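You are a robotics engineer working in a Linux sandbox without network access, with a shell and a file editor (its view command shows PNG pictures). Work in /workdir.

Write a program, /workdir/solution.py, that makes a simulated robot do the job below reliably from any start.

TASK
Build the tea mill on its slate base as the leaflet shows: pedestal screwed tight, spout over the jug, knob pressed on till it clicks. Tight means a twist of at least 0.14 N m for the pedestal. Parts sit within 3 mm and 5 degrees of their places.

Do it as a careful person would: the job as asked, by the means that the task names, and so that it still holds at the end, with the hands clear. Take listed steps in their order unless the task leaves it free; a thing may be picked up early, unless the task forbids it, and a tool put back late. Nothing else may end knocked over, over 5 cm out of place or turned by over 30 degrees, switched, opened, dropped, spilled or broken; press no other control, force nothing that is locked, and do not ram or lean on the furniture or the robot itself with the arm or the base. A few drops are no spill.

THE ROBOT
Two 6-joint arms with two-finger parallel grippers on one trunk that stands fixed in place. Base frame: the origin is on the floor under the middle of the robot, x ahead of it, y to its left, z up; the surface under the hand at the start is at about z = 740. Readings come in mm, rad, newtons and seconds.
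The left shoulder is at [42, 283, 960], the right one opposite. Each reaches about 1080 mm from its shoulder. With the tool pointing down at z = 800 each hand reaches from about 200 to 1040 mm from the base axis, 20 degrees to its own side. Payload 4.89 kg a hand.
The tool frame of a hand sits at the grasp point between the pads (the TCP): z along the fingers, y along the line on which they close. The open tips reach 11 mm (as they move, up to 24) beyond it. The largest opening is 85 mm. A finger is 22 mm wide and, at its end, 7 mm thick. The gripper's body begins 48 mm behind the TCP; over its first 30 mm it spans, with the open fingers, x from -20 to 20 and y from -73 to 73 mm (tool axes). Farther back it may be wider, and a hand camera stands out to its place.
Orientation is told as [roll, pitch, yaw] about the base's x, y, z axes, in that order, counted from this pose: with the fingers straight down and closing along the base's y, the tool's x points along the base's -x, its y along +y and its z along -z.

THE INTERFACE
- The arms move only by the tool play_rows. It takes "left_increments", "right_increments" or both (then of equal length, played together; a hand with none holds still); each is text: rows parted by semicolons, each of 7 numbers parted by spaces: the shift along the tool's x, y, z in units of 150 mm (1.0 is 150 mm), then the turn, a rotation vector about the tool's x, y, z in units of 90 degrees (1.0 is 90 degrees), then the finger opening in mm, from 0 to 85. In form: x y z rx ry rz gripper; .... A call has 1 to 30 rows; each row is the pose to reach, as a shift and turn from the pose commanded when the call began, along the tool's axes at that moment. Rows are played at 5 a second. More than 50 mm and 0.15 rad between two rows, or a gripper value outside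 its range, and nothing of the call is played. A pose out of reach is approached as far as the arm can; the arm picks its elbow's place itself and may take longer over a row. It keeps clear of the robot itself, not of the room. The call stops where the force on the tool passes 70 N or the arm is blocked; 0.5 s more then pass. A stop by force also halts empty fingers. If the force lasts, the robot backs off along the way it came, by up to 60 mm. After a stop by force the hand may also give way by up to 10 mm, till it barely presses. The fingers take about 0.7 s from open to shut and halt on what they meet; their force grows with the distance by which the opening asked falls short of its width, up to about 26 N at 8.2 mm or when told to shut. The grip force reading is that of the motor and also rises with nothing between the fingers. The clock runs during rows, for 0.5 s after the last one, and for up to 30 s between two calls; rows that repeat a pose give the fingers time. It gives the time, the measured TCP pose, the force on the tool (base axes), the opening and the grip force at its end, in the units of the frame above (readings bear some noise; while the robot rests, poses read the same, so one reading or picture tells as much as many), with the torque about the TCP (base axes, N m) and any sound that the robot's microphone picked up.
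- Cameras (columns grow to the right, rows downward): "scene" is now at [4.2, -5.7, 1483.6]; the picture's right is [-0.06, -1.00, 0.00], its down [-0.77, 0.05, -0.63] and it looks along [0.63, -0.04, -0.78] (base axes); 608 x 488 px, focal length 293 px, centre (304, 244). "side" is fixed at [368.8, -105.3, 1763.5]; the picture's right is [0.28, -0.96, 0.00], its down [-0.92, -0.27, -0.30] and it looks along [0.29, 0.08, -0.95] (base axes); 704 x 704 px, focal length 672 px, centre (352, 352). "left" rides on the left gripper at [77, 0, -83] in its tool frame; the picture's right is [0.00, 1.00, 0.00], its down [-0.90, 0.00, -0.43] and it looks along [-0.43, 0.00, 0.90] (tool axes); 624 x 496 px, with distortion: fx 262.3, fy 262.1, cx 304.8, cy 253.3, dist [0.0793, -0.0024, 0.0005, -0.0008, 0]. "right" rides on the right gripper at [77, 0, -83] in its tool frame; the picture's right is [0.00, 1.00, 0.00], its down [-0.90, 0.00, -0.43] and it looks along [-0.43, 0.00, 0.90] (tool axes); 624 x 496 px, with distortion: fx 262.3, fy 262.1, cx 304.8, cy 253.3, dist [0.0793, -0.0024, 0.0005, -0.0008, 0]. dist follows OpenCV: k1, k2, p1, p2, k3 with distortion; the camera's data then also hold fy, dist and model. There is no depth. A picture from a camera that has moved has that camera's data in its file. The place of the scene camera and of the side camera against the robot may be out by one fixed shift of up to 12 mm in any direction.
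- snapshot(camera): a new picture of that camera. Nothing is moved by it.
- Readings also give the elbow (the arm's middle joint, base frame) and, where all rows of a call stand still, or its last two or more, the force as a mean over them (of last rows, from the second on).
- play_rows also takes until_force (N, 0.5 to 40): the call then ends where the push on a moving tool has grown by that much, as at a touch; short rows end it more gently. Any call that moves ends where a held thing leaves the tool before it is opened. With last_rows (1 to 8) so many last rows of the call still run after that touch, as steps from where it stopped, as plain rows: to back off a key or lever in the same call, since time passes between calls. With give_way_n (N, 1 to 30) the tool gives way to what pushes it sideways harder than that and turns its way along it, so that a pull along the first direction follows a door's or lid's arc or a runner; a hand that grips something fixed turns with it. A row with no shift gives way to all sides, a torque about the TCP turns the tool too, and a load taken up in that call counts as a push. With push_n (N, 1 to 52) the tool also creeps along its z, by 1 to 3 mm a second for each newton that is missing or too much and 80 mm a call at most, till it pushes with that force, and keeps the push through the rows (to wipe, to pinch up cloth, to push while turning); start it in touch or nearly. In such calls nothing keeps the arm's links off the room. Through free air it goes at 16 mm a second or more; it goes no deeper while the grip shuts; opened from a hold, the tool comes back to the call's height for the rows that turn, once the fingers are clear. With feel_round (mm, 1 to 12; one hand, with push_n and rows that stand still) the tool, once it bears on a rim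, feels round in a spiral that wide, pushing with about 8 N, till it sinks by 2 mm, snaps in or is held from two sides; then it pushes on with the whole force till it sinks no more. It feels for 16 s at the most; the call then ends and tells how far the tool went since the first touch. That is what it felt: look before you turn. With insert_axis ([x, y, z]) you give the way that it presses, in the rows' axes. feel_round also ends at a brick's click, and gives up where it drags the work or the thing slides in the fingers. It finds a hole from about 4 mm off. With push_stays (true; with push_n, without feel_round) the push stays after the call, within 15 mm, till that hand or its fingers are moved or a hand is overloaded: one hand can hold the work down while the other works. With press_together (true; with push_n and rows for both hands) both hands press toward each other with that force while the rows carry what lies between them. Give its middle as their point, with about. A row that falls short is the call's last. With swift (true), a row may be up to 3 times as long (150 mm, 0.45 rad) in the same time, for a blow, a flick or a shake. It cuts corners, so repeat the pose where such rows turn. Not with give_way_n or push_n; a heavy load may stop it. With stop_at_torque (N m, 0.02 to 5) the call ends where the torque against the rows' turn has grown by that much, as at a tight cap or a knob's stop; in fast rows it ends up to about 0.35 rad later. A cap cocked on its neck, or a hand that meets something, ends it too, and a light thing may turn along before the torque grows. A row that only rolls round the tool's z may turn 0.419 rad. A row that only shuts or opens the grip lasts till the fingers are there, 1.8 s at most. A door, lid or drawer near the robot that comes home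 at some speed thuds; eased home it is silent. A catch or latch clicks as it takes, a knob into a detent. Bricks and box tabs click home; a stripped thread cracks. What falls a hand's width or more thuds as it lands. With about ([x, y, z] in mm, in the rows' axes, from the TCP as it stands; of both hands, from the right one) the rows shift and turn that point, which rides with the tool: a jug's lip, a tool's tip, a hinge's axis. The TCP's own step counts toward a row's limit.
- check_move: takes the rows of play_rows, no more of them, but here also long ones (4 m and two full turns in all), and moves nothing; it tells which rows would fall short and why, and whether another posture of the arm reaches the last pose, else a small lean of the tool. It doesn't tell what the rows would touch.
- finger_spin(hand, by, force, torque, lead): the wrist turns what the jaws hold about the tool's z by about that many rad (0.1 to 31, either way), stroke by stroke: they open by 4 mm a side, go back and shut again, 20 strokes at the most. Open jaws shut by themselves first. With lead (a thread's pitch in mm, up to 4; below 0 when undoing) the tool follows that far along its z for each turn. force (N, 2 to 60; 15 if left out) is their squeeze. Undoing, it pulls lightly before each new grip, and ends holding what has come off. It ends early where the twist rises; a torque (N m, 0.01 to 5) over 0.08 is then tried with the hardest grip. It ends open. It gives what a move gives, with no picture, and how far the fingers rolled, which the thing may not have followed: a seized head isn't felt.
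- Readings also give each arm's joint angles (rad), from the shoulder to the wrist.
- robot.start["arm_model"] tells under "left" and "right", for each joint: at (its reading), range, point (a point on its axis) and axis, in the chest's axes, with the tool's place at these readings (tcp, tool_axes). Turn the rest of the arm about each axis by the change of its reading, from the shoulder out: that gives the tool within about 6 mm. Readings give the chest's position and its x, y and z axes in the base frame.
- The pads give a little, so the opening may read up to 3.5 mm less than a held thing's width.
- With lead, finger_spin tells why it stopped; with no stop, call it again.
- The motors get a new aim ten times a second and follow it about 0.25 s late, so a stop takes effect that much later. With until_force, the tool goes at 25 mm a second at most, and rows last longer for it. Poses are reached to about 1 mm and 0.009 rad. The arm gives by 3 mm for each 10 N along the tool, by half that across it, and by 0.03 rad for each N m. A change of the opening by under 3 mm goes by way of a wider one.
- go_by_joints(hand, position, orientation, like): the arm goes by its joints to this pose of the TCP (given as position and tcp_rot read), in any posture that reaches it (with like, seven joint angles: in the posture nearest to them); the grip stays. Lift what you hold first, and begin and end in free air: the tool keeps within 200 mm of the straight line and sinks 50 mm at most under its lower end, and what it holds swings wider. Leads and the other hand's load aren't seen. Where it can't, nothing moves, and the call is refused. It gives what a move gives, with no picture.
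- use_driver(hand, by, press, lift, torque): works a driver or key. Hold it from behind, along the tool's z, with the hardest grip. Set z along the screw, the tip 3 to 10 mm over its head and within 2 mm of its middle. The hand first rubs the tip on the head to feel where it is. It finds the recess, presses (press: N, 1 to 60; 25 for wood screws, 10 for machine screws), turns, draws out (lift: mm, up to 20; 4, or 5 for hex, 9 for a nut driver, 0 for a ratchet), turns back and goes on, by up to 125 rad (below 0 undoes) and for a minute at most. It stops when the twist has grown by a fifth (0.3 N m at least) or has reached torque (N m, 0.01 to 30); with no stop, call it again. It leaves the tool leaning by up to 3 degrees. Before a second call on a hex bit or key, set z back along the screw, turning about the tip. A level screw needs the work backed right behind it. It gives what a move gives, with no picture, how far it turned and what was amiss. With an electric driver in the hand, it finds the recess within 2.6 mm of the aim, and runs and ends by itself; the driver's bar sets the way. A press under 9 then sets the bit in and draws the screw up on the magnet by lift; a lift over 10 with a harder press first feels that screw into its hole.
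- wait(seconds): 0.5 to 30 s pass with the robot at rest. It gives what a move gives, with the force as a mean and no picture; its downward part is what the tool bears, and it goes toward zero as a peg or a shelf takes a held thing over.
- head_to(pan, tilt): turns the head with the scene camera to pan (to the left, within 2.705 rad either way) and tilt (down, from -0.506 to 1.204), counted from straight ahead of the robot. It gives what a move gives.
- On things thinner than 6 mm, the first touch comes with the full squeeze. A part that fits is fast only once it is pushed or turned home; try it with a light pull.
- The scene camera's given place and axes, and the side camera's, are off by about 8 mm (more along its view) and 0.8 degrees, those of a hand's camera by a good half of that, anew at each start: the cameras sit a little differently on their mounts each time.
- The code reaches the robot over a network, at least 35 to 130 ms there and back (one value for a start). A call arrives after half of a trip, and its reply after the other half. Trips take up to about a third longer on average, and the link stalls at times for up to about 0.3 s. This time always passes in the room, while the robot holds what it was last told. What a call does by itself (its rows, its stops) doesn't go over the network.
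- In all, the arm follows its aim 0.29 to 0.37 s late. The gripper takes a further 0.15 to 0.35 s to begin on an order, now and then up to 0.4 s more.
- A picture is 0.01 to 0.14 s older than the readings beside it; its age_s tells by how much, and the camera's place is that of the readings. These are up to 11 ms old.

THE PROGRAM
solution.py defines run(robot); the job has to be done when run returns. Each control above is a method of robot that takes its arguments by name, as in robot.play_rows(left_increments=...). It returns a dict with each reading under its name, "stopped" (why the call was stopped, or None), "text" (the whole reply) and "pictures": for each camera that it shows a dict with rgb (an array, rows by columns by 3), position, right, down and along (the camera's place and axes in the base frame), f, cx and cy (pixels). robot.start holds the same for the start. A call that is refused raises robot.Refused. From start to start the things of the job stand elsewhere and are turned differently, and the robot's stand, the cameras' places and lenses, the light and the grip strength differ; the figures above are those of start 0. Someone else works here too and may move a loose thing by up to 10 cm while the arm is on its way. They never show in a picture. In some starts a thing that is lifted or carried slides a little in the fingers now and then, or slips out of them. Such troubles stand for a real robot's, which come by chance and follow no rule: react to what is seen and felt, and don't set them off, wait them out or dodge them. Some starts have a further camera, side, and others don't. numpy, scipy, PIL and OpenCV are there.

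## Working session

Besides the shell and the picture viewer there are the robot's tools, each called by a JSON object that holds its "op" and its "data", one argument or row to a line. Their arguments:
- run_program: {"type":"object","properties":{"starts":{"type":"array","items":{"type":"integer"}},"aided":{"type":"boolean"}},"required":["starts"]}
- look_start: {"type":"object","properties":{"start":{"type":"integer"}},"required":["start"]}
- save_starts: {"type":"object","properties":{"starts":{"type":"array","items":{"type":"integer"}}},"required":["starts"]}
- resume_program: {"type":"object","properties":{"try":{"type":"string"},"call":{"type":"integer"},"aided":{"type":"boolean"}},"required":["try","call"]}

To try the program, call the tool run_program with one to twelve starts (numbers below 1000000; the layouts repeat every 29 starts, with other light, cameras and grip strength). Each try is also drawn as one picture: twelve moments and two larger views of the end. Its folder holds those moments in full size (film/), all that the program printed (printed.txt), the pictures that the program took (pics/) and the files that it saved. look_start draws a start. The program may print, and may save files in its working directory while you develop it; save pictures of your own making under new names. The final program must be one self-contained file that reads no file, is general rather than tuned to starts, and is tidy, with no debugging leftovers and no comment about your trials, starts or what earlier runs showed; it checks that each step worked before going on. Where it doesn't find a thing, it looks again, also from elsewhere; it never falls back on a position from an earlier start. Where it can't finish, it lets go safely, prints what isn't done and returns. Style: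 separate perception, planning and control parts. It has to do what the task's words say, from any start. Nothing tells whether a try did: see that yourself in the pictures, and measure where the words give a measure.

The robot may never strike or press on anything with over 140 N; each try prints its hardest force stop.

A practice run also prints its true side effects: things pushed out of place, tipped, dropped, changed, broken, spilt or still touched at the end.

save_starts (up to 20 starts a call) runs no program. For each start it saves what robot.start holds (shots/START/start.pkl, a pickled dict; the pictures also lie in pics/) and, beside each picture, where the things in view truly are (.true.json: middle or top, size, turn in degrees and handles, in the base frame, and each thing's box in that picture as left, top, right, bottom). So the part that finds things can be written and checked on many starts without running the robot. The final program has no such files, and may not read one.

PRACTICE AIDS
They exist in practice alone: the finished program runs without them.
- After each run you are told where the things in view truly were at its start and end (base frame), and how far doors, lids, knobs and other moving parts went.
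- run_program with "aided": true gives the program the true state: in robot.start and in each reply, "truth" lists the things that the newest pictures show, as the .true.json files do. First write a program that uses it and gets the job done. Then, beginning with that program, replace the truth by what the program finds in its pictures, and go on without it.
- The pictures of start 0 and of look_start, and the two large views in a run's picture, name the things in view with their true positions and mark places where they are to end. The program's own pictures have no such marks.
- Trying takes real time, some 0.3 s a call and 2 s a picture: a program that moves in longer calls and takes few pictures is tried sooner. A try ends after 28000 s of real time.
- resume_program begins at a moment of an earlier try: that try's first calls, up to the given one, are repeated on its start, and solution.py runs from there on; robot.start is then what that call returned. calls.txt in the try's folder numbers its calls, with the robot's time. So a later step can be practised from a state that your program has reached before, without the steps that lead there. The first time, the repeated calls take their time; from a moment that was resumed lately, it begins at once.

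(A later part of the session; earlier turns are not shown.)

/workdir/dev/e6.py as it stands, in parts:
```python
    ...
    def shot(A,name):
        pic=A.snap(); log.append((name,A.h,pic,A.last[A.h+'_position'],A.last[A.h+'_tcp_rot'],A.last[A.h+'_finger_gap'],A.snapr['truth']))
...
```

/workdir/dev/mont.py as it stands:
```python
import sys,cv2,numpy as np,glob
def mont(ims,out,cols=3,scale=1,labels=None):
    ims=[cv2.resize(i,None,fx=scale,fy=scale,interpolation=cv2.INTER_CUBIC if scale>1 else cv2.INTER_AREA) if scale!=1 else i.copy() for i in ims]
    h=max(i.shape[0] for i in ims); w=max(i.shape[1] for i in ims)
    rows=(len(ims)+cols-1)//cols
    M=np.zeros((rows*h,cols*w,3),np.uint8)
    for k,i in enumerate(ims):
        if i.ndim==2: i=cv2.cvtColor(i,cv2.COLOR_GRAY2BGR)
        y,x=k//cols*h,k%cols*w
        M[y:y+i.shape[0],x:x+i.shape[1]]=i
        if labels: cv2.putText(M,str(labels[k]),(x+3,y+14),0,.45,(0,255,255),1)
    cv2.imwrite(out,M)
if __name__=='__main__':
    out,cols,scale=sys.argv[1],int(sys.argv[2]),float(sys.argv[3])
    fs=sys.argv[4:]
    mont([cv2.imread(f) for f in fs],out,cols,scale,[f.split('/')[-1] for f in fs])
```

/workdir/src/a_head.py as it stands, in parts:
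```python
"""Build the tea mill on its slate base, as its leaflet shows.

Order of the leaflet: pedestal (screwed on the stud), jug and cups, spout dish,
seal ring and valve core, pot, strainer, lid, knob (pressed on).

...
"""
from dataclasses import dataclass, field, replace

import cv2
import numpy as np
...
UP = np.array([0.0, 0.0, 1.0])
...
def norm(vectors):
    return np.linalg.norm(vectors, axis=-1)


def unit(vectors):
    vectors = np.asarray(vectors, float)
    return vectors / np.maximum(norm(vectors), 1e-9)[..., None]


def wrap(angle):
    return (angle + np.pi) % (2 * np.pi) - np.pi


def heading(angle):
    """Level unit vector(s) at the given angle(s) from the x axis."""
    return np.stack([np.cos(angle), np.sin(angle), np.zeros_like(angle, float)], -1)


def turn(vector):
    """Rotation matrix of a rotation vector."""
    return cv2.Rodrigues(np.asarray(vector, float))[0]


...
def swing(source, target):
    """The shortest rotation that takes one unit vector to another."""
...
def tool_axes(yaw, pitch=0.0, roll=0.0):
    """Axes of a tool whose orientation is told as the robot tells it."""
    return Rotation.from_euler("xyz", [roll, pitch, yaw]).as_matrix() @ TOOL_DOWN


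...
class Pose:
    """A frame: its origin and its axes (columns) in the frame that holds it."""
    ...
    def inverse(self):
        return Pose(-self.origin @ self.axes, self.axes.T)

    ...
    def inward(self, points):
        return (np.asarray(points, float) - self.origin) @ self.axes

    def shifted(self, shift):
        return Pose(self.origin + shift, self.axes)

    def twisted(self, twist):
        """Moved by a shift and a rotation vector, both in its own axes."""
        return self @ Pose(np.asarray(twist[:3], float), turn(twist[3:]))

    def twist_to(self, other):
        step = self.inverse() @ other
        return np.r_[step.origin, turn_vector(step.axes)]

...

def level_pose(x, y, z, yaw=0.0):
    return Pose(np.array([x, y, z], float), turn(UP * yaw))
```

```bash
cd /workdir; python3 - <<'E'
s=open('src/a_head.py').read()
s=s.replace("from dataclasses import dataclass, field, replace\n","from dataclasses import dataclass, field, replace\nfrom functools import cached_property, lru_cache\n")
s=s.replace('''def level_pose(x, y, z, yaw=0.0):
    return Pose(np.array([x, y, z], float), turn(UP * yaw))
''','''def level_pose(x=0.0, y=0.0, z=0.0, yaw=0.0):
    return Pose(np.array([x, y, z], float), turn(UP * yaw))


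def circle(count):
    """So many angles, evenly spread over a full turn."""
    return wrap(np.arange(count) * 2 * np.pi / count)


def crosses_boxes(points, eye, boxes):
    """Which lines from the points to the eye pass through one of the (low, high) boxes."""
    start = points[..., None, :]
    sight = eye - start + 1e-9
    low, high = (boxes[:, 0] - start) / sight, (boxes[:, 1] - start) / sight
    enter, leave = np.minimum(low, high).max(-1), np.maximum(low, high).min(-1)
    return ((leave > enter) & (leave > 0) & (enter < 1)).any(-1)
''')
open('src/a_head.py','w').write(s)
E
cat > src/b_shapes.py <<'E'
# =============================================================================
# Catalogue: the shapes of the things, each in its own frame (z up, foot at 0)
# =============================================================================

COLOURS = ("table", "slate", "wood", "cork", "blue", "clay", "brown", "glaze", "grey")


class Lathe:
    """A body of revolution.

    The profile is a list of (radius, height) that runs outward along the
    underside, up the outside and back inward over the top. `lining` names the
    faces of another colour; `drawn`, if given, the only corners that show.
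    """
    CELL = 0.25
    MARGIN = 2.0

    def __init__(self, colour, profile, lining=None, drawn=None):
        self.profile = np.array(profile, float)
        self.radius, self.height = self.profile.max(0)
        self._colours = [(lining or {}).get(face, colour) for face in range(len(profile))]
        self._steps = np.roll(self.profile, -1, 0) - self.profile
        self._normals = unit(self._steps[:, ::-1] * [1, -1])
        slant = np.arctan2(self._steps[:, 1], self._steps[:, 0])
        bend = wrap(slant - np.roll(slant, 1))
        corners = drawn or np.flatnonzero((self.profile[:, 0] > 0) & (bend > 0))
        counts = [int(np.clip(2.0 * self.profile[corner, 0], 16, 56)) for corner in corners]
        self._corner = np.repeat(corners, counts)
        self._ray = heading(np.concatenate([circle(count) for count in counts]))
        self._sharp = np.abs(bend[self._corner]) > 0.7
        face, along = self._stations(3.0)
        outer = (self._normals[face, 0] > 0.1) & (self._steps[face, 1] > 2.5) & (drawn is None)
        self._side, self._side_at = face[outer], along[outer]
        self._solid = self._section()

    def _stations(self, spacing):
        """Points spread along the profile, and the faces that they lie on."""
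        counts = np.ceil(norm(self._steps) / spacing).astype(int)
        face = np.repeat(np.arange(len(counts)), counts)
        share = np.concatenate([(np.arange(count) + 0.5) / count for count in counts])
        return face, self.profile[face] + share[:, None] * self._steps[face]

    def _section(self):
        """Bitmap of the half section, slightly thinned so that rays may graze it."""
        size = ((self.profile.max(0) + 2 * self.MARGIN) / self.CELL).astype(int)
        outline = np.where(self.profile[:, :1] > 0, self.profile, self.profile - [self.MARGIN, 0])
        section = np.zeros(size[::-1], np.uint8)
        cv2.fillPoly(section, [np.round((outline + self.MARGIN) / self.CELL).astype(np.int32)], 1)
        return cv2.erode(section, np.ones((4, 4), np.uint8), anchor=(2, 2)) > 0

    def _look_up(self, section, points):
        rows, columns = section.shape
        column = ((np.hypot(points[..., 0], points[..., 1]) + self.MARGIN) / self.CELL).astype(int)
        row = ((points[..., 2] + self.MARGIN) / self.CELL).astype(int)
        return section[row.clip(0, rows - 1), column.clip(0, columns - 1)]

    def encloses(self, points):
        """Which points lie in the body or in its hollow."""
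        return self._look_up(np.maximum.accumulate(self._solid[:, ::-1], 1)[:, ::-1], points)

    def hides(self, points, eye):
        """Which points the body hides from the eye."""
        middle = UP * self.height / 2
        reach = np.hypot(self.radius, self.height / 2)
        sight = unit(eye - points)
        along = ((middle - points) * sight).sum(1)
        half = np.sqrt(np.maximum(reach ** 2 - norm(middle - points) ** 2 + along ** 2, 0))
        near, far = np.maximum(along - half, 0.8), along + half
        crossing = np.flatnonzero(far > near)
        hidden = np.zeros(len(points), bool)
        if len(crossing):
            depth = np.linspace(near[crossing], far[crossing], int(reach) + 8, axis=1)
            path = points[crossing, None] + sight[crossing, None] * depth[..., None]
            hidden[crossing] = self._look_up(self._solid, path).any(1)
        return hidden

    def edges(self, eye):
        """Points and directions of the outlines and creases that face the eye."""
        radius, height = self.profile[self._corner].T
        outward, upward = self._ray @ eye - radius, eye[2] - height
        facing = [self._normals[face, 0] * outward + self._normals[face, 1] * upward > 0
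                  for face in (self._corner - 1, self._corner)]
        shown = (facing[0] != facing[1]) | (facing[0] & self._sharp)
        points = [(self._ray * radius[:, None] + UP * height[:, None])[shown]]
        tangents = [(self._ray[:, [1, 0, 2]] * [-1, 1, 0])[shown]]
        (radius, height), (normal_r, normal_z) = self._side_at.T, self._normals[self._side].T
        cosine = ((normal_r * radius - normal_z * (eye[2] - height))
                  / (normal_r * (np.hypot(eye[0], eye[1]) + 1e-6)))
        grazed = np.abs(cosine) < 1
        for sign in (1, -1):
            ray = heading(np.arctan2(eye[1], eye[0]) + sign * np.arccos(cosine.clip(-1, 1)))
            points.append((ray * radius[:, None] + UP * height[:, None])[grazed])
            tangents.append((UP * normal_r[:, None] - ray * normal_z[:, None])[grazed])
        return np.concatenate(points), np.concatenate(tangents)

    @cached_property
    def surface(self):
        """Points all over the body, with their normals and colours."""
        spacing = np.clip(self.radius / 6, 2.0, 4.0)
        face, along = self._stations(spacing)
        counts = np.ceil(2 * np.pi * along[:, 0] / spacing).astype(int)
        ray = heading(np.concatenate([circle(count) for count in counts if count]))
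        face, along = np.repeat(face, counts), np.repeat(along, counts, 0)
        return (ray * along[:, :1] + UP * along[:, 1:],
                ray * self._normals[face, :1] + UP * self._normals[face, 1:],
                np.array([COLOURS.index(colour) for colour in self._colours])[face])


class Block:
    """A box between two corners. One that is not `opaque` has seats sunk into it."""

    def __init__(self, colour, low, high, spacing, opaque=True):
        self.low, self.high = np.array(low, float), np.array(high, float)
        self.opaque = opaque
        ticks = [np.linspace(a, b, 2 * int(np.ceil((b - a) / spacing)) + 1)[1::2] for a, b in zip(low, high)]
        ends = [((a, -1), (b, 1)) for a, b in zip(low, high)]
        eye, edges, faces = np.eye(3), [], []
        for i, j, k in ((0, 1, 2), (1, 2, 0), (2, 0, 1)):
            for level, sign in ends[j]:
                edges += [(eye[i] * tick + eye[j] * level + eye[k] * other, eye[i], eye[j] * sign, eye[k] * way)
                          for tick in ticks[i] for other, way in ends[k]]
                faces += [(eye[i] * tick + eye[j] * level + eye[k] * other, eye[j] * sign)
                          for tick in ticks[i] for other in ticks[k]]
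        self._points, self._tangents, *self._sides = np.array(edges).transpose(1, 0, 2)
        self.surface = (*np.array(faces).transpose(1, 0, 2), np.full(len(faces), COLOURS.index(colour)))

    def hides(self, points, eye):
        if not self.opaque:
            return np.zeros(len(points), bool)
        return crosses_boxes(points, eye, np.array([[self.low + 0.4, self.high - 0.4]]))

    def edges(self, eye):
        sight = unit(eye - self._points)
        shown = np.maximum(*((sight * side).sum(1) for side in self._sides)) > 0.05
        return self._points[shown], self._tangents[shown]


@dataclass(frozen=True, eq=False)
class Shape:
    """How a thing looks: its pieces, each with its pose; the first is its body."""
    name: str
    pieces: tuple

    @property
    def body(self):
        return self.pieces[0][0]

    @property
    def round(self):
        return len(self.pieces) == 1 and isinstance(self.body, Lathe)

    @cached_property
    def surface(self):
        parts = [(pose.outward(piece.surface[0]), piece.surface[1] @ pose.axes.T, piece.surface[2])
                 for piece, pose in self.pieces]
        return tuple(map(np.concatenate, zip(*parts)))

    def hides(self, points, eye):
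        return np.any([piece.hides(pose.inward(points), pose.inward(eye)) for piece, pose in self.pieces], 0)

    def edges(self, eye):
        """Points and directions of the edges that an eye at this place sees."""
        found = [(piece.edges(pose.inward(eye)), pose) for piece, pose in self.pieces]
        points = np.concatenate([pose.outward(edges[0]) for edges, pose in found])
        tangents = np.concatenate([edges[1] @ pose.axes.T for edges, pose in found])
        seen = ~self.hides(points, eye)
        return points[seen], tangents[seen]


def shape_of(name, *pieces):
    return Shape(name, tuple(piece if isinstance(piece, tuple) else (piece, Pose()) for piece in pieces))


def recess(centre, radius):
    """A cork-floored seat sunk into the slate."""
    profile = [(0, SEAT_FLOOR - 2), (radius + 6, SEAT_FLOOR - 2), (radius + 6, SLATE_TOP), (radius, SLATE_TOP),
               (radius - 1.4, SEAT_FLOOR), (0, SEAT_FLOOR)]
    return Lathe("slate", profile, lining={4: "cork"}, drawn=(3, 4)), level_pose(*centre)


SLATE_TOP, SEAT_FLOOR, BOARD_TOP = 20.0, 16.0, 8.0
STUD_AT, JUG_AT, CUPS_AT = (-75.0, 12.0), (3.0, 12.0), ((88.0, 37.0), (88.0, -37.0))
BOSS_OFFSET = 50.0

SLATE = shape_of(
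    "slate base", Block("slate", (-130, -75, 0), (130, 75, SLATE_TOP), 6, opaque=False),
    (Lathe("grey", [(0, 18), (4, 18), (4, 30.5), (3, 32), (0, 32)]), level_pose(*STUD_AT)),
    recess(JUG_AT, 22.3), *(recess(centre, 15.6) for centre in CUPS_AT))
BOARD = shape_of("board", Block("wood", (-95, -120, 0), (95, 120, BOARD_TOP), 6, opaque=False))
BOSS = shape_of("boss", Lathe("wood", [(5.5, 0), (11, 0), (11, 13), (5.5, 13)]))
LEAFLET = shape_of(
    "leaflet", (Block("grey", (0, -210, 0), (1.5, 210, 297), 12), Pose(axes=turn([0, 0.47, 0]))),
    Block("grey", (10, -205, 0), (193, 205, 1), 60))

PEDESTAL = shape_of("pedestal", Lathe("clay", [
    (0, 12), (4.2, 12), (4.2, 0), (23.8, 0), (24, 5), (17.7, 10), (17.6, 46), (21.7, 53), (21.9, 55.8),
    (7.7, 56), (7.8, 62.5), (0, 64)]))
JUG = shape_of("jug", Lathe("glaze", [
    (0, 0), (20, 0), (20, 5), (26.4, 11.7), (28, 55.9), (24.8, 55.9), (24, 13), (14, 7), (0, 7)]))
CUP = shape_of("cup", Lathe("glaze", [
    (0, 0), (13.2, 0), (13.2, 5), (20.3, 11), (23.8, 21.8), (25, 35.9), (21.9, 35.9), (21, 22), (17, 12),
    (10, 8), (0, 8)]))
DISH = shape_of("spout dish", Lathe("clay", [
    (0, 0), (24, 0), (40.9, 9.2), (41.8, 22.2), (38.5, 22.2), (38, 13), (9.8, 13), (8.7, 30.9), (5.1, 30.9),
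    (5, 18), (0, 18)]),
    Block("clay", (42, 4.4, 10), (64, 7, 22), 2), Block("clay", (42, -7, 10), (64, -4.4, 22), 2))
RING = shape_of("seal ring", Lathe("blue", [(10.8, 0.2), (19.4, 0.3), (19.9, 8), (10.5, 8)]))
CORE = shape_of("valve core", Lathe("grey", [(0, 0), (3.2, 0), (3.5, 11), (7.6, 11), (7.8, 24.7), (0, 26)]))
POT = shape_of("pot", Lathe("clay", [
    (11.5, 0), (27, 0), (28.5, 3.8), (28.9, 57.6), (25.3, 57.6), (24.5, 8), (10.8, 6)],
    lining={4: "glaze", 5: "glaze"}))
STRAINER = shape_of("strainer", Lathe("grey", [
    (0, 0), (23.5, 0), (24, 22), (28.5, 21.8), (28.7, 30.8), (22.5, 30.8), (22, 2), (0, 2)]))
LID = shape_of("lid", Lathe("clay", [
    (0, 0), (20.8, 0), (21, 6), (28.5, 6), (28.8, 13.8), (4, 14), (3.8, 21.7), (0, 22)]))
KNOB = shape_of("knob", Lathe("brown", [
    (0, 9), (4.2, 9), (4.2, 0), (8.8, 0), (10.1, 14.6), (7.1, 20), (0, 20)]))


@dataclass(frozen=True, eq=False)
class Thing:
    """A shape at a pose, with the shares of its edges and of its colours that were seen there."""
    shape: Shape
    pose: Pose
    support: float = 0.0
    likeness: float = 0.0

    def at(self, pose):
        return replace(self, pose=pose)

    @property
    def quality(self):
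        return self.support * self.likeness

    @cached_property
    def points(self):
        return self.pose.outward(self.shape.surface[0])

    @cached_property
    def middle(self):
        if isinstance(self.shape.body, Lathe):
            return self.pose.outward(UP * self.shape.body.height / 2)
        return self.points.mean(0)

    def hides(self, points, eye):
        return self.shape.hides(self.pose.inward(points), self.pose.inward(eye))


def joined(first, others):
    """One thing made of several, in the frame of the first."""
    pieces = [(piece, first.pose.inverse() @ thing.pose @ pose)
              for thing in (first, *others) for piece, pose in thing.shape.pieces]
    return Thing(Shape(first.shape.name, tuple(pieces)), first.pose)


E
cat > src/c_fit.py <<'E'
# =============================================================================
# Perception: pictures, and fitting shapes to their edges
# =============================================================================

CAMERA_IN_TOOL = np.array([76.8, 0.0, -83.4])

# Colours as log(red / green), log(blue / green) and log brightness, each less
# that of the table top: (colour, weight, middle, spread).
TINTS = (
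    ("table", 1.0, (0.00, 0.00, -0.10), (0.022, 0.020, 0.35)),
    ("slate", 1.0, (0.10, 0.10, -0.25), (0.020, 0.020, 0.30)),
    ("wood", 1.0, (0.34, -0.26, 0.22), (0.026, 0.032, 0.28)),
    ("cork", 0.5, (0.38, -0.34, 0.22), (0.020, 0.020, 0.25)),
    ("blue", 1.0, (-0.33, 0.51, 0.00), (0.130, 0.090, 0.45)),
    ("clay", 0.2, (0.53, -0.06, 0.14), (0.055, 0.035, 0.25)),
    ("clay", 0.5, (0.65, -0.22, -0.46), (0.085, 0.070, 0.30)),
    ("clay", 0.3, (0.62, -0.11, 0.05), (0.040, 0.035, 0.25)),
    ("brown", 0.2, (0.53, -0.30, -0.93), (0.045, 0.075, 0.33)),
    ("brown", 0.6, (0.43, -0.14, -0.64), (0.065, 0.050, 0.47)),
    ("glaze", 0.2, (0.29, -0.12, -0.10), (0.070, 0.040, 0.30)),
    ("glaze", 0.8, (0.21, -0.08, 0.10), (0.038, 0.030, 0.32)),
    ("grey", 0.5, (0.13, 0.05, -0.19), (0.028, 0.032, 0.45)),
    ("grey", 0.5, (0.16, 0.02, 0.54), (0.032, 0.032, 0.35)),
)
MISTAKEN_FOR = {"clay": ("brown",), "brown": ("clay",), "glaze": ("grey",), "grey": ("glaze", "slate"),
                "wood": ("cork",), "cork": ("wood",), "slate": ("grey",)}
KINSHIP = np.array([[1.0 if seen == colour else 0.4 * (seen in MISTAKEN_FOR.get(colour, ()))
                     for seen in COLOURS] for colour in COLOURS], np.float32)


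def fingertip(gap):
    """How far the fingertips reach beyond the TCP at this opening."""
    return float(np.interp(gap, [0, 20, 40, 58, 70, 85], [24.0, 23.9, 22.4, 19.4, 16.2, 10.8]))


def gripper_boxes(gap):
    """The gripper as boxes (low corner, high corner) in the tool frame."""
    tip, inner = fingertip(gap), gap / 2
    finger = np.array([[(-11, inner, tip - 38), (11, inner + 7.5, tip)],
                       [(-9, inner, tip - 40), (9, inner + 14, tip - 8)],
                       [(-19, inner + 2, tip - 58), (19, inner + 26, tip - 36)],
                       [(-20, min(inner, 14), -80), (20, 52 + gap / 4, tip - 54)]])
    mirrored = finger * [1, -1, 1]
    palm = [[(-34, -38, -142), (34, 38, -50)]]
    return np.concatenate([finger, np.sort(mirrored, 1), palm])


def sample(image, pixels):
    """Image values at pixel places of the form (rows, columns, 2)."""
    pixels = pixels.astype(np.float32)
    return cv2.remap(image, pixels[..., 0], pixels[..., 1], cv2.INTER_LINEAR, borderMode=cv2.BORDER_REPLICATE)


def tints_of(rgb):
    red, green, blue = np.log(cv2.GaussianBlur(rgb.astype(np.float32), (0, 0), 0.8) + 8).transpose(2, 0, 1)
    return np.stack([red - green, blue - green, (red + green + blue) / 3], -1)


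class Camera:
    """What is learnt about a hand camera: the error of its mount, and how it renders the table."""

    def __init__(self):
        self.error = np.zeros(6)
        self.table_tint = np.zeros(3, np.float32)

    def balance(self, pictures):
        """Take the commonest tint of views over the whole table as the table's."""
        tints = np.concatenate([tints_of(picture.rgb)[:picture.size[1] // 2:3, ::3].reshape(-1, 3)
                                for picture in pictures])
        counts, reds, blues = np.histogram2d(*tints[:, :2].T, 100, [(-0.5, 0.0), (-0.25, 0.25)])
        red, blue = np.unravel_index(ndimage.gaussian_filter(counts, 2).argmax(), counts.shape)
        table = tints[norm(tints[:, :2] - [reds[red], blues[blue]]) < 0.03]
        self.table_tint = np.median(table, 0)


class Picture:
    """One picture of a hand camera, with the tool's pose and what it held."""

    def __init__(self, shot, camera, tool, gap, held=None):
        self.rgb = np.asarray(shot["rgb"])
        self.camera, self.tool, self.held = camera, tool, held
        self.focal = np.array([shot["f"], shot.get("fy", shot["f"])], float)
        self.centre = np.array([shot["cx"], shot["cy"]], float)
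        self.distortion = np.array(shot.get("dist", np.zeros(5)), float)
        self.size = np.array(self.rgb.shape[1::-1])
        told = np.stack([shot["right"], shot["down"], shot["along"]], 1)
        self.nominal = Pose(tool.outward(CAMERA_IN_TOOL), Rotation.from_matrix(told).as_matrix())
        self.boxes = gripper_boxes(gap)

    @property
    def pose(self):
        return self.nominal.twisted(self.camera.error)

    @cached_property
    def tone(self):
        return cv2.GaussianBlur(np.log(self.rgb.astype(np.float32) + 30), (0, 0), 0.6)

    @cached_property
    def colours(self):
        """For each pixel, how likely each of COLOURS is."""
        tints = tints_of(self.rgb) - self.camera.table_tint
        odds = np.zeros((*tints.shape[:2], len(COLOURS)), np.float32)
        for colour, weight, middle, spread in TINTS:
            distance = np.square((tints - np.float32(middle)) / np.float32(spread)) @ np.ones(3, np.float32)
            odds[..., COLOURS.index(colour)] += weight / np.prod(spread) * (1 + distance / 8) ** -5.5
        return odds / odds.sum(-1, keepdims=True)

    def project(self, points):
        """Pixel places of points; those behind or far beside the view land outside."""
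        local = self.pose.inward(points).astype(points.dtype)
        depth = np.maximum(local[..., 2], 1e-3)
        x, y = (local[..., 0] / depth).clip(-2.5, 2.5), (local[..., 1] / depth).clip(-2.5, 2.5)
        k1, k2, p1, p2, k3 = self.distortion.tolist()
        r2 = x * x + y * y
        radial = 1 + r2 * (k1 + r2 * (k2 + r2 * k3))
        bent = np.stack([x * radial + 2 * p1 * x * y + p2 * (r2 + 2 * x * x),
                         y * radial + p1 * (r2 + 2 * y * y) + 2 * p2 * x * y], -1)
        return bent * self.focal + self.centre

    def frames(self, pixels, margin=4):
        return ((pixels > margin) & (pixels < self.size - 1 - margin)).all(-1)

    def shows(self, points, obstacles=()):
        """Which points are in the picture and hidden neither by the hand nor by an obstacle."""
        eye = self.pose.origin
        shown = self.frames(self.project(points))
        shown[shown] = ~crosses_boxes(self.tool.inward(points[shown]), self.tool.inward(eye), self.boxes)
        for thing in (*obstacles, *([self.held] if self.held else [])):
            shown[shown] = ~thing.hides(points[shown], eye)
        return shown

    def free_pixels(self, obstacles):
        """Mask of the pixels that show neither the hand nor one of the obstacles."""
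        mask = np.ones(self.rgb.shape[:2], np.float32)
        corners = np.array(np.meshgrid(*[np.linspace(0, 1, 4)] * 3)).reshape(3, -1).T
        clouds = [self.tool.outward(low + corners * (high - low)) for low, high in self.boxes]
        clouds += [thing.points for thing in (*obstacles, *([self.held] if self.held else []))]
        for cloud in clouds:
            cloud = cloud[self.pose.inward(cloud)[:, 2] > 5]
            if len(cloud):
                cv2.fillConvexPoly(mask, cv2.convexHull(self.project(cloud).astype(np.int32)), 0)
        return cv2.erode(mask, np.ones((5, 5), np.uint8), borderType=cv2.BORDER_CONSTANT, borderValue=0)


def visible_edges(thing, picture, obstacles=()):
    """A thing's edge points in view: places, pixels, pixel normals, pixels per mm of shift."""
    points, tangents = thing.shape.edges(thing.pose.inward(picture.pose.origin))
    points, tangents = thing.pose.outward(points), tangents @ thing.pose.axes.T
    shown = picture.shows(points, obstacles)
    points, tangents = points[shown], tangents[shown]
    nudged = picture.project(points[:, None] + np.r_[np.zeros((1, 3)), 0.1 * np.eye(3)])
    pixels, slopes = nudged[:, 0], (nudged[:, 1:] - nudged[:, :1]) / 0.1
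    normals = unit(np.einsum("ni,nij->nj", tangents, slopes))[:, ::-1] * [1, -1]
    return points, pixels, normals, np.einsum("nij,nj->ni", slopes, normals)


def find_edges(picture, pixels, normals, blur):
    """Offset along each normal of the likeliest edge within about `blur` pixels, and its clarity."""
    step = 0.5
    reach = np.ceil((2.2 * blur + 1) / step)
    offsets = np.arange(-reach - 1, reach + 2) * step
    beside = normals[:, ::-1] * [1, -1]
    line = pixels[:, None] + normals[:, None] * offsets[:, None]
    tones = sum(sample(picture.tone, line + shift * beside[:, None]) for shift in (-1, 0, 1)) / 3
    change = (tones[:, 2:] - tones[:, :-2]) / (2 * step)
    grey = change.mean(-1, keepdims=True)
    strength = np.sqrt(grey[..., 0] ** 2 + 2.0 * ((change - grey) ** 2).sum(-1))
    left, middle, right = strength[:, :-2], strength[:, 1:-1], strength[:, 2:]
    peak = (middle > left) & (middle >= right)
    place = offsets[2:-2] + 0.5 * step * (left - right) / np.where(peak, left - 2 * middle + right, -1)
    clarity = np.where(peak, middle ** 2 / (middle ** 2 + 0.04 ** 2), 0)
    best = (clarity * np.exp(-0.5 * (place / blur) ** 2)).argmax(1)
    rows = np.arange(len(pixels))
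    return place[rows, best], clarity[rows, best]


@dataclass
class EdgeMatches:
    """Edge points of a model against the edges found near them in one picture."""
    points: np.ndarray
    slopes: np.ndarray
    offsets: np.ndarray
    clarity: np.ndarray

    def weights(self, blur):
        return self.clarity / (1 + (self.offsets / (0.7 * blur)) ** 2) / EDGE_NOISE ** 2

    def rates(self, frame):
        """Change of the points' pixel offsets for a twist of this frame that carries them."""
        return np.c_[self.slopes @ frame.axes, np.cross(self.points - frame.origin, self.slopes) @ frame.axes]

    @property
    def hits(self):
        return np.minimum(2 * self.clarity, 1) * np.exp(-0.5 * (self.offsets / 0.8) ** 2)


def match_edges(thing, picture, blur, obstacles=()):
    points, pixels, normals, slopes = visible_edges(thing, picture, obstacles)
    if not len(points):
        return EdgeMatches(points, slopes, np.zeros(0), np.zeros(0))
    return EdgeMatches(points, slopes, *find_edges(picture, pixels, normals, blur))


def colour_likeness(thing, pictures, obstacles=()):
    """The share of a thing's visible surface that has its colours in the pictures."""
    _, normals, colours = thing.shape.surface
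    pick = slice(None, None, 1 + len(colours) // 700)
    points, normals, colours = thing.points[pick], normals[pick] @ thing.pose.axes.T, colours[pick]
    agreed, total = 0.0, 1.0
    for picture in pictures:
        area = (unit(picture.pose.origin - points) * normals).sum(1)
        seen = area > 0.15
        seen[seen] = picture.shows(points[seen], (thing, *obstacles))
        column, row = np.round(picture.project(points[seen])).astype(int).T
        agreed += area[seen] @ (picture.colours[row, column] * KINSHIP[colours[seen]]).sum(1)
        total += area[seen].sum()
    return float(agreed / total)


def judged(thing, pictures, obstacles=()):
    """The thing with its support and likeness in these pictures."""
    hits = np.concatenate([match_edges(thing, picture, 1, obstacles).hits for picture in pictures])
    return replace(thing, support=float(hits.sum() / (len(hits) + 5)),
                   likeness=colour_likeness(thing, pictures, obstacles))


EDGE_NOISE = 1.5
FREE = (20, 20, 20, 0.5, 0.5, 0.5)
LEVEL = (20, 20, 20, 1e-4, 1e-4, 0.5)
SLIDING = (20, 20, 1e-2, 1e-4, 1e-4, 0.5)
ROUGH, WIDE, NARROW = (8, 8, 6, 4, 4, 3, 2, 2, 1.4, 1, 1), (4, 4, 3, 3, 2, 2, 1.4, 1, 1), (2, 2, 1.4, 1, 1)


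def fit(thing, pictures, spread=FREE, blurs=WIDE, obstacles=()):
    """Move a thing till its edges lie on the pictures' edges.

    `spread` tells how far it may stray from its given pose, along and about
    its own axes; `blurs` how far off the edges are sought, round by round.
    """
    prior = thing.pose
    stiffness = np.diag(1 / np.array(spread, float) ** 2)
    if thing.shape.round:
        stiffness[5, 5] = 1e8
    for blur in blurs:
        normal, pull = stiffness.copy(), stiffness @ thing.pose.twist_to(prior)
        for picture in pictures:
            match = match_edges(thing, picture, blur, obstacles)
            rates = match.rates(thing.pose)
            weighted = rates.T * match.weights(blur)
            normal += weighted @ rates
            pull += weighted @ match.offsets
        thing = thing.at(thing.pose.twisted(np.linalg.solve(normal, pull)))
    return judged(thing, pictures, obstacles)


def calibrate(cameras, things, pictures):
    """Fit the cameras' mounts together with the poses of level things; gives the things."""
    spread = np.r_[np.tile((30, 30, 2, 1e-4, 1e-4, 0.5), len(things)),
                   np.tile((5, 5, 10, 0.012, 0.012, 0.012), len(cameras))]
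    stiffness = np.diag(1 / spread ** 2)
    priors = [thing.pose for thing in things]
    for blur in ROUGH + (1,):
        normal = stiffness.copy()
        pull = stiffness @ np.concatenate([thing.pose.twist_to(prior) for thing, prior in zip(things, priors)]
                                          + [-camera.error for camera in cameras])
        for index, thing in enumerate(things):
            for picture in pictures:
                match = match_edges(thing, picture, blur)
                rates = np.zeros((len(match.points), len(things) + len(cameras), 6))
                rates[:, index] = match.rates(thing.pose)
                rates[:, len(things) + cameras.index(picture.camera)] = -match.rates(picture.pose)
                rates = rates.reshape(len(match.points), len(spread))
                weighted = rates.T * match.weights(blur)
                normal += weighted @ rates
                pull += weighted @ match.offsets
        steps = np.linalg.solve(normal, pull).reshape(-1, 6)
        things = [thing.at(thing.pose.twisted(step)) for thing, step in zip(things, steps)]
        for camera, step in zip(cameras, steps[len(things):]):
            camera.error = camera.error + step
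    return things


E
cat > src/d_search.py <<'E'
# =============================================================================
# Perception: searching the table for things
# =============================================================================

CELL = 4.0
LEVELS = np.arange(3.0, 62.0, 6.0)
FOUND = 0.42


class ColourMap:
    """The colours that the pictures show, on average, at the cells of a grid over the table.

    `area` is ((x, y), (x, y)); `floor` gives the height under points (x, y), and
    the grid has a layer at each of `levels` above it.
    """

    def __init__(self, pictures, area, floor, levels, obstacles=()):
        ticks = [np.arange(low, high, CELL) for low, high in zip(*area)]
        self.cells = np.stack(np.meshgrid(*ticks, indexing="ij"), -1)
        self.floor = ndimage.uniform_filter(floor(self.cells), 5)
        points = np.empty((len(levels), *self.floor.shape, 3), np.float32)
        points[..., :2], points[..., 2] = self.cells, self.floor + np.reshape(levels, (-1, 1, 1))
        sums = np.zeros((*points.shape[:3], len(COLOURS)), np.float32)
        for picture in pictures:
            pixels = picture.project(points)
            inside = picture.frames(pixels, 1)
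            column, row = np.round(pixels[inside]).astype(int).T
            sums[inside] += picture.colours[row, column] * picture.free_pixels(obstacles)[row, column, None]
        self.views = sums.sum(-1)
        self._shares = sums / np.maximum(self.views, 1)[..., None]

    def share(self, colours):
        return self._shares[..., [COLOURS.index(colour) for colour in colours]].sum(-1)


def stencil_grid(reach):
    ticks = np.arange(-np.ceil(reach / CELL) - 3, np.ceil(reach / CELL) + 4) * CELL
    return np.stack(np.meshgrid(ticks, ticks, [0.0], indexing="ij"), -1)[:, :, 0]


def stencil(inside):
    """Weights that reward a colour within a body (layers of cells) and punish it round about."""
    footprint = inside.any(0)
    around = ndimage.binary_dilation(footprint, iterations=3) & ~ndimage.binary_dilation(footprint)
    around = around & inside.any((1, 2))[:, None, None]
    return (inside / inside.sum() - around / around.sum()).astype(np.float32)


def correlate(share, weights):
    return sum(cv2.filter2D(layer, -1, kernel, borderType=cv2.BORDER_CONSTANT)
               for layer, kernel in zip(share, weights) if kernel.any())


def peaks(scores, count, apart):
    """For each of the best places in the score maps, (map, row, column) of each map's best there."""
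    scores = np.array(scores)
    best = scores.max(0)
    for _ in range(count):
        row, column = np.unravel_index(best.argmax(), best.shape)
        if best[row, column] < 0.15:
            return
        reach = int(apart / CELL)
        low = max(row - reach, 0), max(column - reach, 0)
        window = np.s_[low[0]:row + reach + 1, low[1]:column + reach + 1]
        near = scores[(..., *window)]
        yield [(index, *np.add(low, np.unravel_index(near[index].argmax(), near[index].shape)))
               for index in np.argsort(-near.max((1, 2)))]
        best[window] = 0


def find_rectangles(pictures, area, height, size, colours, count, obstacles=()):
    """Poses of the likeliest level rectangles of these colours, best first."""
    seen = ColourMap(pictures, area, lambda cells: np.full(cells.shape[:-1], height), [0], obstacles)
    grid, yaws = stencil_grid(norm(size) / 2), np.linspace(-np.pi / 2, np.pi / 2, 60, endpoint=False)
    scores = [correlate(seen.share(colours),
                        stencil((np.abs(grid @ turn(UP * yaw))[None, ..., :2] < np.divide(size, 2)).all(-1)))
              for yaw in yaws]
    return [level_pose(*seen.cells[row, column], height, yaws[index])
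            for (index, row, column), *_ in peaks(scores, count, 80)]


def showing(thing, pictures, count=4):
    """The nearest of the pictures that have a thing's middle in view."""
    pictures = [picture for picture in pictures if picture.shows(thing.middle[None])[0]]
    return sorted(pictures, key=lambda picture: norm(picture.pose.origin - thing.middle))[:count]


def find_slate(shape, pictures, area, table):
    """The slate, with what stands on it, or None."""
    found = []
    for top in find_rectangles(pictures, area, table + SLATE_TOP, (260, 150), ("slate",), 2):
        for yaw in (0, np.pi):
            guess = Thing(shape, top @ level_pose(z=-SLATE_TOP, yaw=yaw))
            found.append(fit(guess, pictures, SLIDING, ROUGH))
    return max(found, key=lambda thing: thing.quality, default=None)


def find_boards(pictures, area, table):
    """The boards that parts lie on, with the boss that one of them bears."""
    found = []
    for top in find_rectangles(pictures, area, table + BOARD_TOP, (190, 240), ("wood", "cork"), 2):
        board = fit(Thing(BOARD, top.shifted(-UP * BOARD_TOP)), pictures, SLIDING)
        if board.likeness > 0.4:
            found.append(board)
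            for offset in (BOSS_OFFSET, -BOSS_OFFSET):
                boss = Thing(BOSS, board.pose @ level_pose(offset, 0, BOARD_TOP))
                boss = fit(boss, pictures, SLIDING, NARROW)
                if boss.support > 0.4:
                    found.append(boss)
    return found


def find_leaflet(pictures, area, table):
    """The leaflet, by the white hem on which it stands, or None."""
    found = []
    for hem in find_rectangles(pictures, area, table, (24, 420), ("grey",), 2):
        found.append(fit(Thing(LEAFLET, hem @ level_pose(x=-12)), pictures, SLIDING, ROUGH))
    return max(found, key=lambda thing: thing.quality, default=None)


@lru_cache(maxsize=None)
def attitudes(shape):
    """The ways in which a part may rest, each as its pose over a spot on the floor and its stencil."""
    body = shape.body
    grid = stencil_grid(np.hypot(body.radius, body.height / 2)) + UP * LEVELS[:, None, None, None]
    rests = []
    for tilt, count in ((0.0, 1), (0.26, 6), (1.5, 16), (2.88, 6), (np.pi, 1)):
        for way in circle(count):
            axes = turn(heading(way) * tilt)
            sunk = (body.surface[0] @ axes[2]).min() + (3 if 0 < tilt < 1 else 0)
            pose = Pose(-axes[:, 2] * [1, 1, 0] * body.height / 2 - UP * sunk, axes)
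            rests.append((pose, stencil(body.encloses(pose.inward(grid)))))
    return rests


def overlap(thing, other):
    """Whether two parts would be inside each other."""
    return any(b.shape.body.encloses(b.pose.inward(a.points)).mean() > 0.12
               for a, b in ((thing, other), (other, thing)))


def spout_found(dish, pictures, obstacles):
    """The dish, turned about its axis to where the pictures show its spout."""
    spout = Shape("spout", dish.shape.pieces[1:])
    poses = [dish.pose @ level_pose(yaw=yaw) for yaw in circle(60)]
    likeness = [colour_likeness(Thing(spout, pose), pictures, (dish.at(dish.pose), *obstacles)) for pose in poses]
    return dish.at(poses[int(ndimage.uniform_filter1d(likeness, 3, mode="wrap").argmax())])


def settled(thing, pictures, floor, obstacles=()):
    """A freely fitted part, set level on the floor if that is how the pictures show it."""
    height = float(floor(thing.pose.origin[:2]))
    foot = thing.shape.body.profile[:, 0][thing.shape.body.profile[:, 1] < 1].max()
    if thing.pose.tilt > (0.09 if foot > 12 else 0.3):
        return thing
    pose = Pose(thing.middle - UP * thing.shape.body.height / 2, swing(thing.pose.axis, UP) @ thing.pose.axes)
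    if abs(pose.origin[2] - height) > 2.0:
        return fit(thing.at(pose), pictures, LEVEL, NARROW, obstacles)
    return fit(thing.at(pose.shifted(UP * (height - pose.origin[2]))), pictures, SLIDING, NARROW, obstacles)


def candidates(shape, seen, pictures, obstacles, count):
    """Parts of this shape fitted at the likeliest places of a colour map, best first."""
    colours = {COLOURS[index] for index in shape.surface[2]}
    colours |= {other for colour in colours for other in MISTAKEN_FOR.get(colour, ()) if other != "slate"}
    rests = attitudes(shape)
    share = seen.share(colours)
    found = []
    for place in peaks([correlate(share, weights) for _, weights in rests], count, shape.body.radius):
        fits = []
        for index, row, column in [rest for rank, rest in enumerate(place) if rank < 4 or rest[0] == 0]:
            spot = np.r_[seen.cells[row, column], seen.floor[row, column]]
            guess = Thing(Shape(shape.name, shape.pieces[:1]), rests[index][0].shifted(spot))
            views = showing(guess, pictures)
            if views:
                fits.append((fit(guess, views, (10, 10, 10, 0.3, 0.3, 0.3), WIDE, obstacles), views))
        if fits:
            thing, views = max(fits, key=lambda pair: pair[0].quality)
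            thing = replace(thing, shape=shape)
            if not shape.round:
                thing = fit(spout_found(thing, views, obstacles), views, FREE, NARROW, obstacles)
            found.append(thing)
    return sorted(found, key=lambda thing: -thing.quality)


E
cat > dev/S.py <<'E'
"dev access to the source pieces"
import glob,pickle,sys,time,json
from mont import mont
for _f in sorted(glob.glob('/workdir/src/[a-z]_*.py')): exec(compile(open(_f).read(),_f,'exec'))
np.set_printoptions(precision=3,suppress=True,linewidth=200)
gam=lambda x:(255*(x/255.)**.7).astype(np.uint8)
KEY={'pedestal':PEDESTAL,'serving jug':JUG,'sipping cup':CUP,'spout dish':DISH,'blue seal ring':RING,'valve core':CORE,'brewing pot':POT,'steel strainer':STRAINER,'brewing pot lid':LID,'wooden knob':KNOB}
def pic_of(l,cams):
    r=l[4]; gap=l[5] if len(l)>5 and np.isscalar(l[5]) else 85
    return Picture(l[2],cams[l[1]],Pose(np.array(l[3],float),tool_axes(r[2],r[1],r[0])),gap)
def true_slate(T):
    t=[t for t in T if t['name']=='slate base'][0]
    return Thing(SLATE,level_pose(t['centre'][0],t['centre'][1],740,np.radians(t['yaw'])))
def overlay(things,pic,half=None,size=300,obstacles=(),centre=None):
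    pts=[visible_edges(t,pic,obstacles)[1] for t in things]
    q=np.concatenate(pts) if len(pts) else np.zeros((0,2))
    if len(q)==0: q=pic.size[None]/2
    c=(q.max(0)+q.min(0))/2 if centre is None else centre; half=half or (np.ptp(q,axis=0).max()*.6+5)
    s=size/(2*half); M=np.array([[-s,0,size/2+s*c[0]],[0,-s,size/2+s*c[1]]])
    im=gam(cv2.warpAffine(pic.rgb[...,::-1].copy(),M,(size,size),flags=cv2.INTER_CUBIC))
    for k,p in enumerate(pts):
        for u in p@M[:,:2].T+M[:,2]: cv2.circle(im,(int(u[0]*8),int(u[1]*8)),7,[(0,255,0),(0,255,255),(255,0,255)][k%3],-1,cv2.LINE_AA,3)
    return im
def whole(things,pic,obstacles=()):
    im=gam(pic.rgb[...,::-1].copy())
    for k,t in enumerate(things):
        for u in visible_edges(t,pic,obstacles)[1]: cv2.circle(im,(int(u[0]*8),int(u[1]*8)),5,[(0,255,0),(0,255,255),(255,0,255)][k%3],-1,cv2.LINE_AA,3)
    return im
def desc(t): return 'None' if t is None else f"{t.shape.name} {t.middle.round(1)} foot {t.pose.origin[2]:.1f} tilt {np.degrees(t.pose.tilt):.1f} yaw {np.degrees(t.pose.yaw):.1f} s {t.support:.2f} l {t.likeness:.2f}"
PAL=np.array([(0,120,0),(160,80,80),(0,200,255),(0,120,160),(255,120,0),(0,0,255),(200,0,200),(150,255,150),(255,255,255)],np.float32)
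def classes(p): return (p.colours@PAL).astype(np.uint8)
E
cat > dev/t4.py <<'E'
from S import *
s=int(sys.argv[1])
log,T,am=pickle.load(open(f'/workdir/runs/010_start{s}/log.pkl','rb'))
m={'left':Camera(),'right':Camera()}
pics=[pic_of(l,m) for l in log]
for c in m.values(): c.balance([p for p in pics[:12] if p.camera is c]); print(c.table_tint)
t0=time.time()
mont([classes(p)[:400] for p in pics[:12]],'tmp/a.png',3); print(time.time()-t0)
E
python3 dev/t4.py 40
```

```text
[-0.208  0.027  4.638]
[-0.242  0.048  4.671]
2.6802937984466553
```

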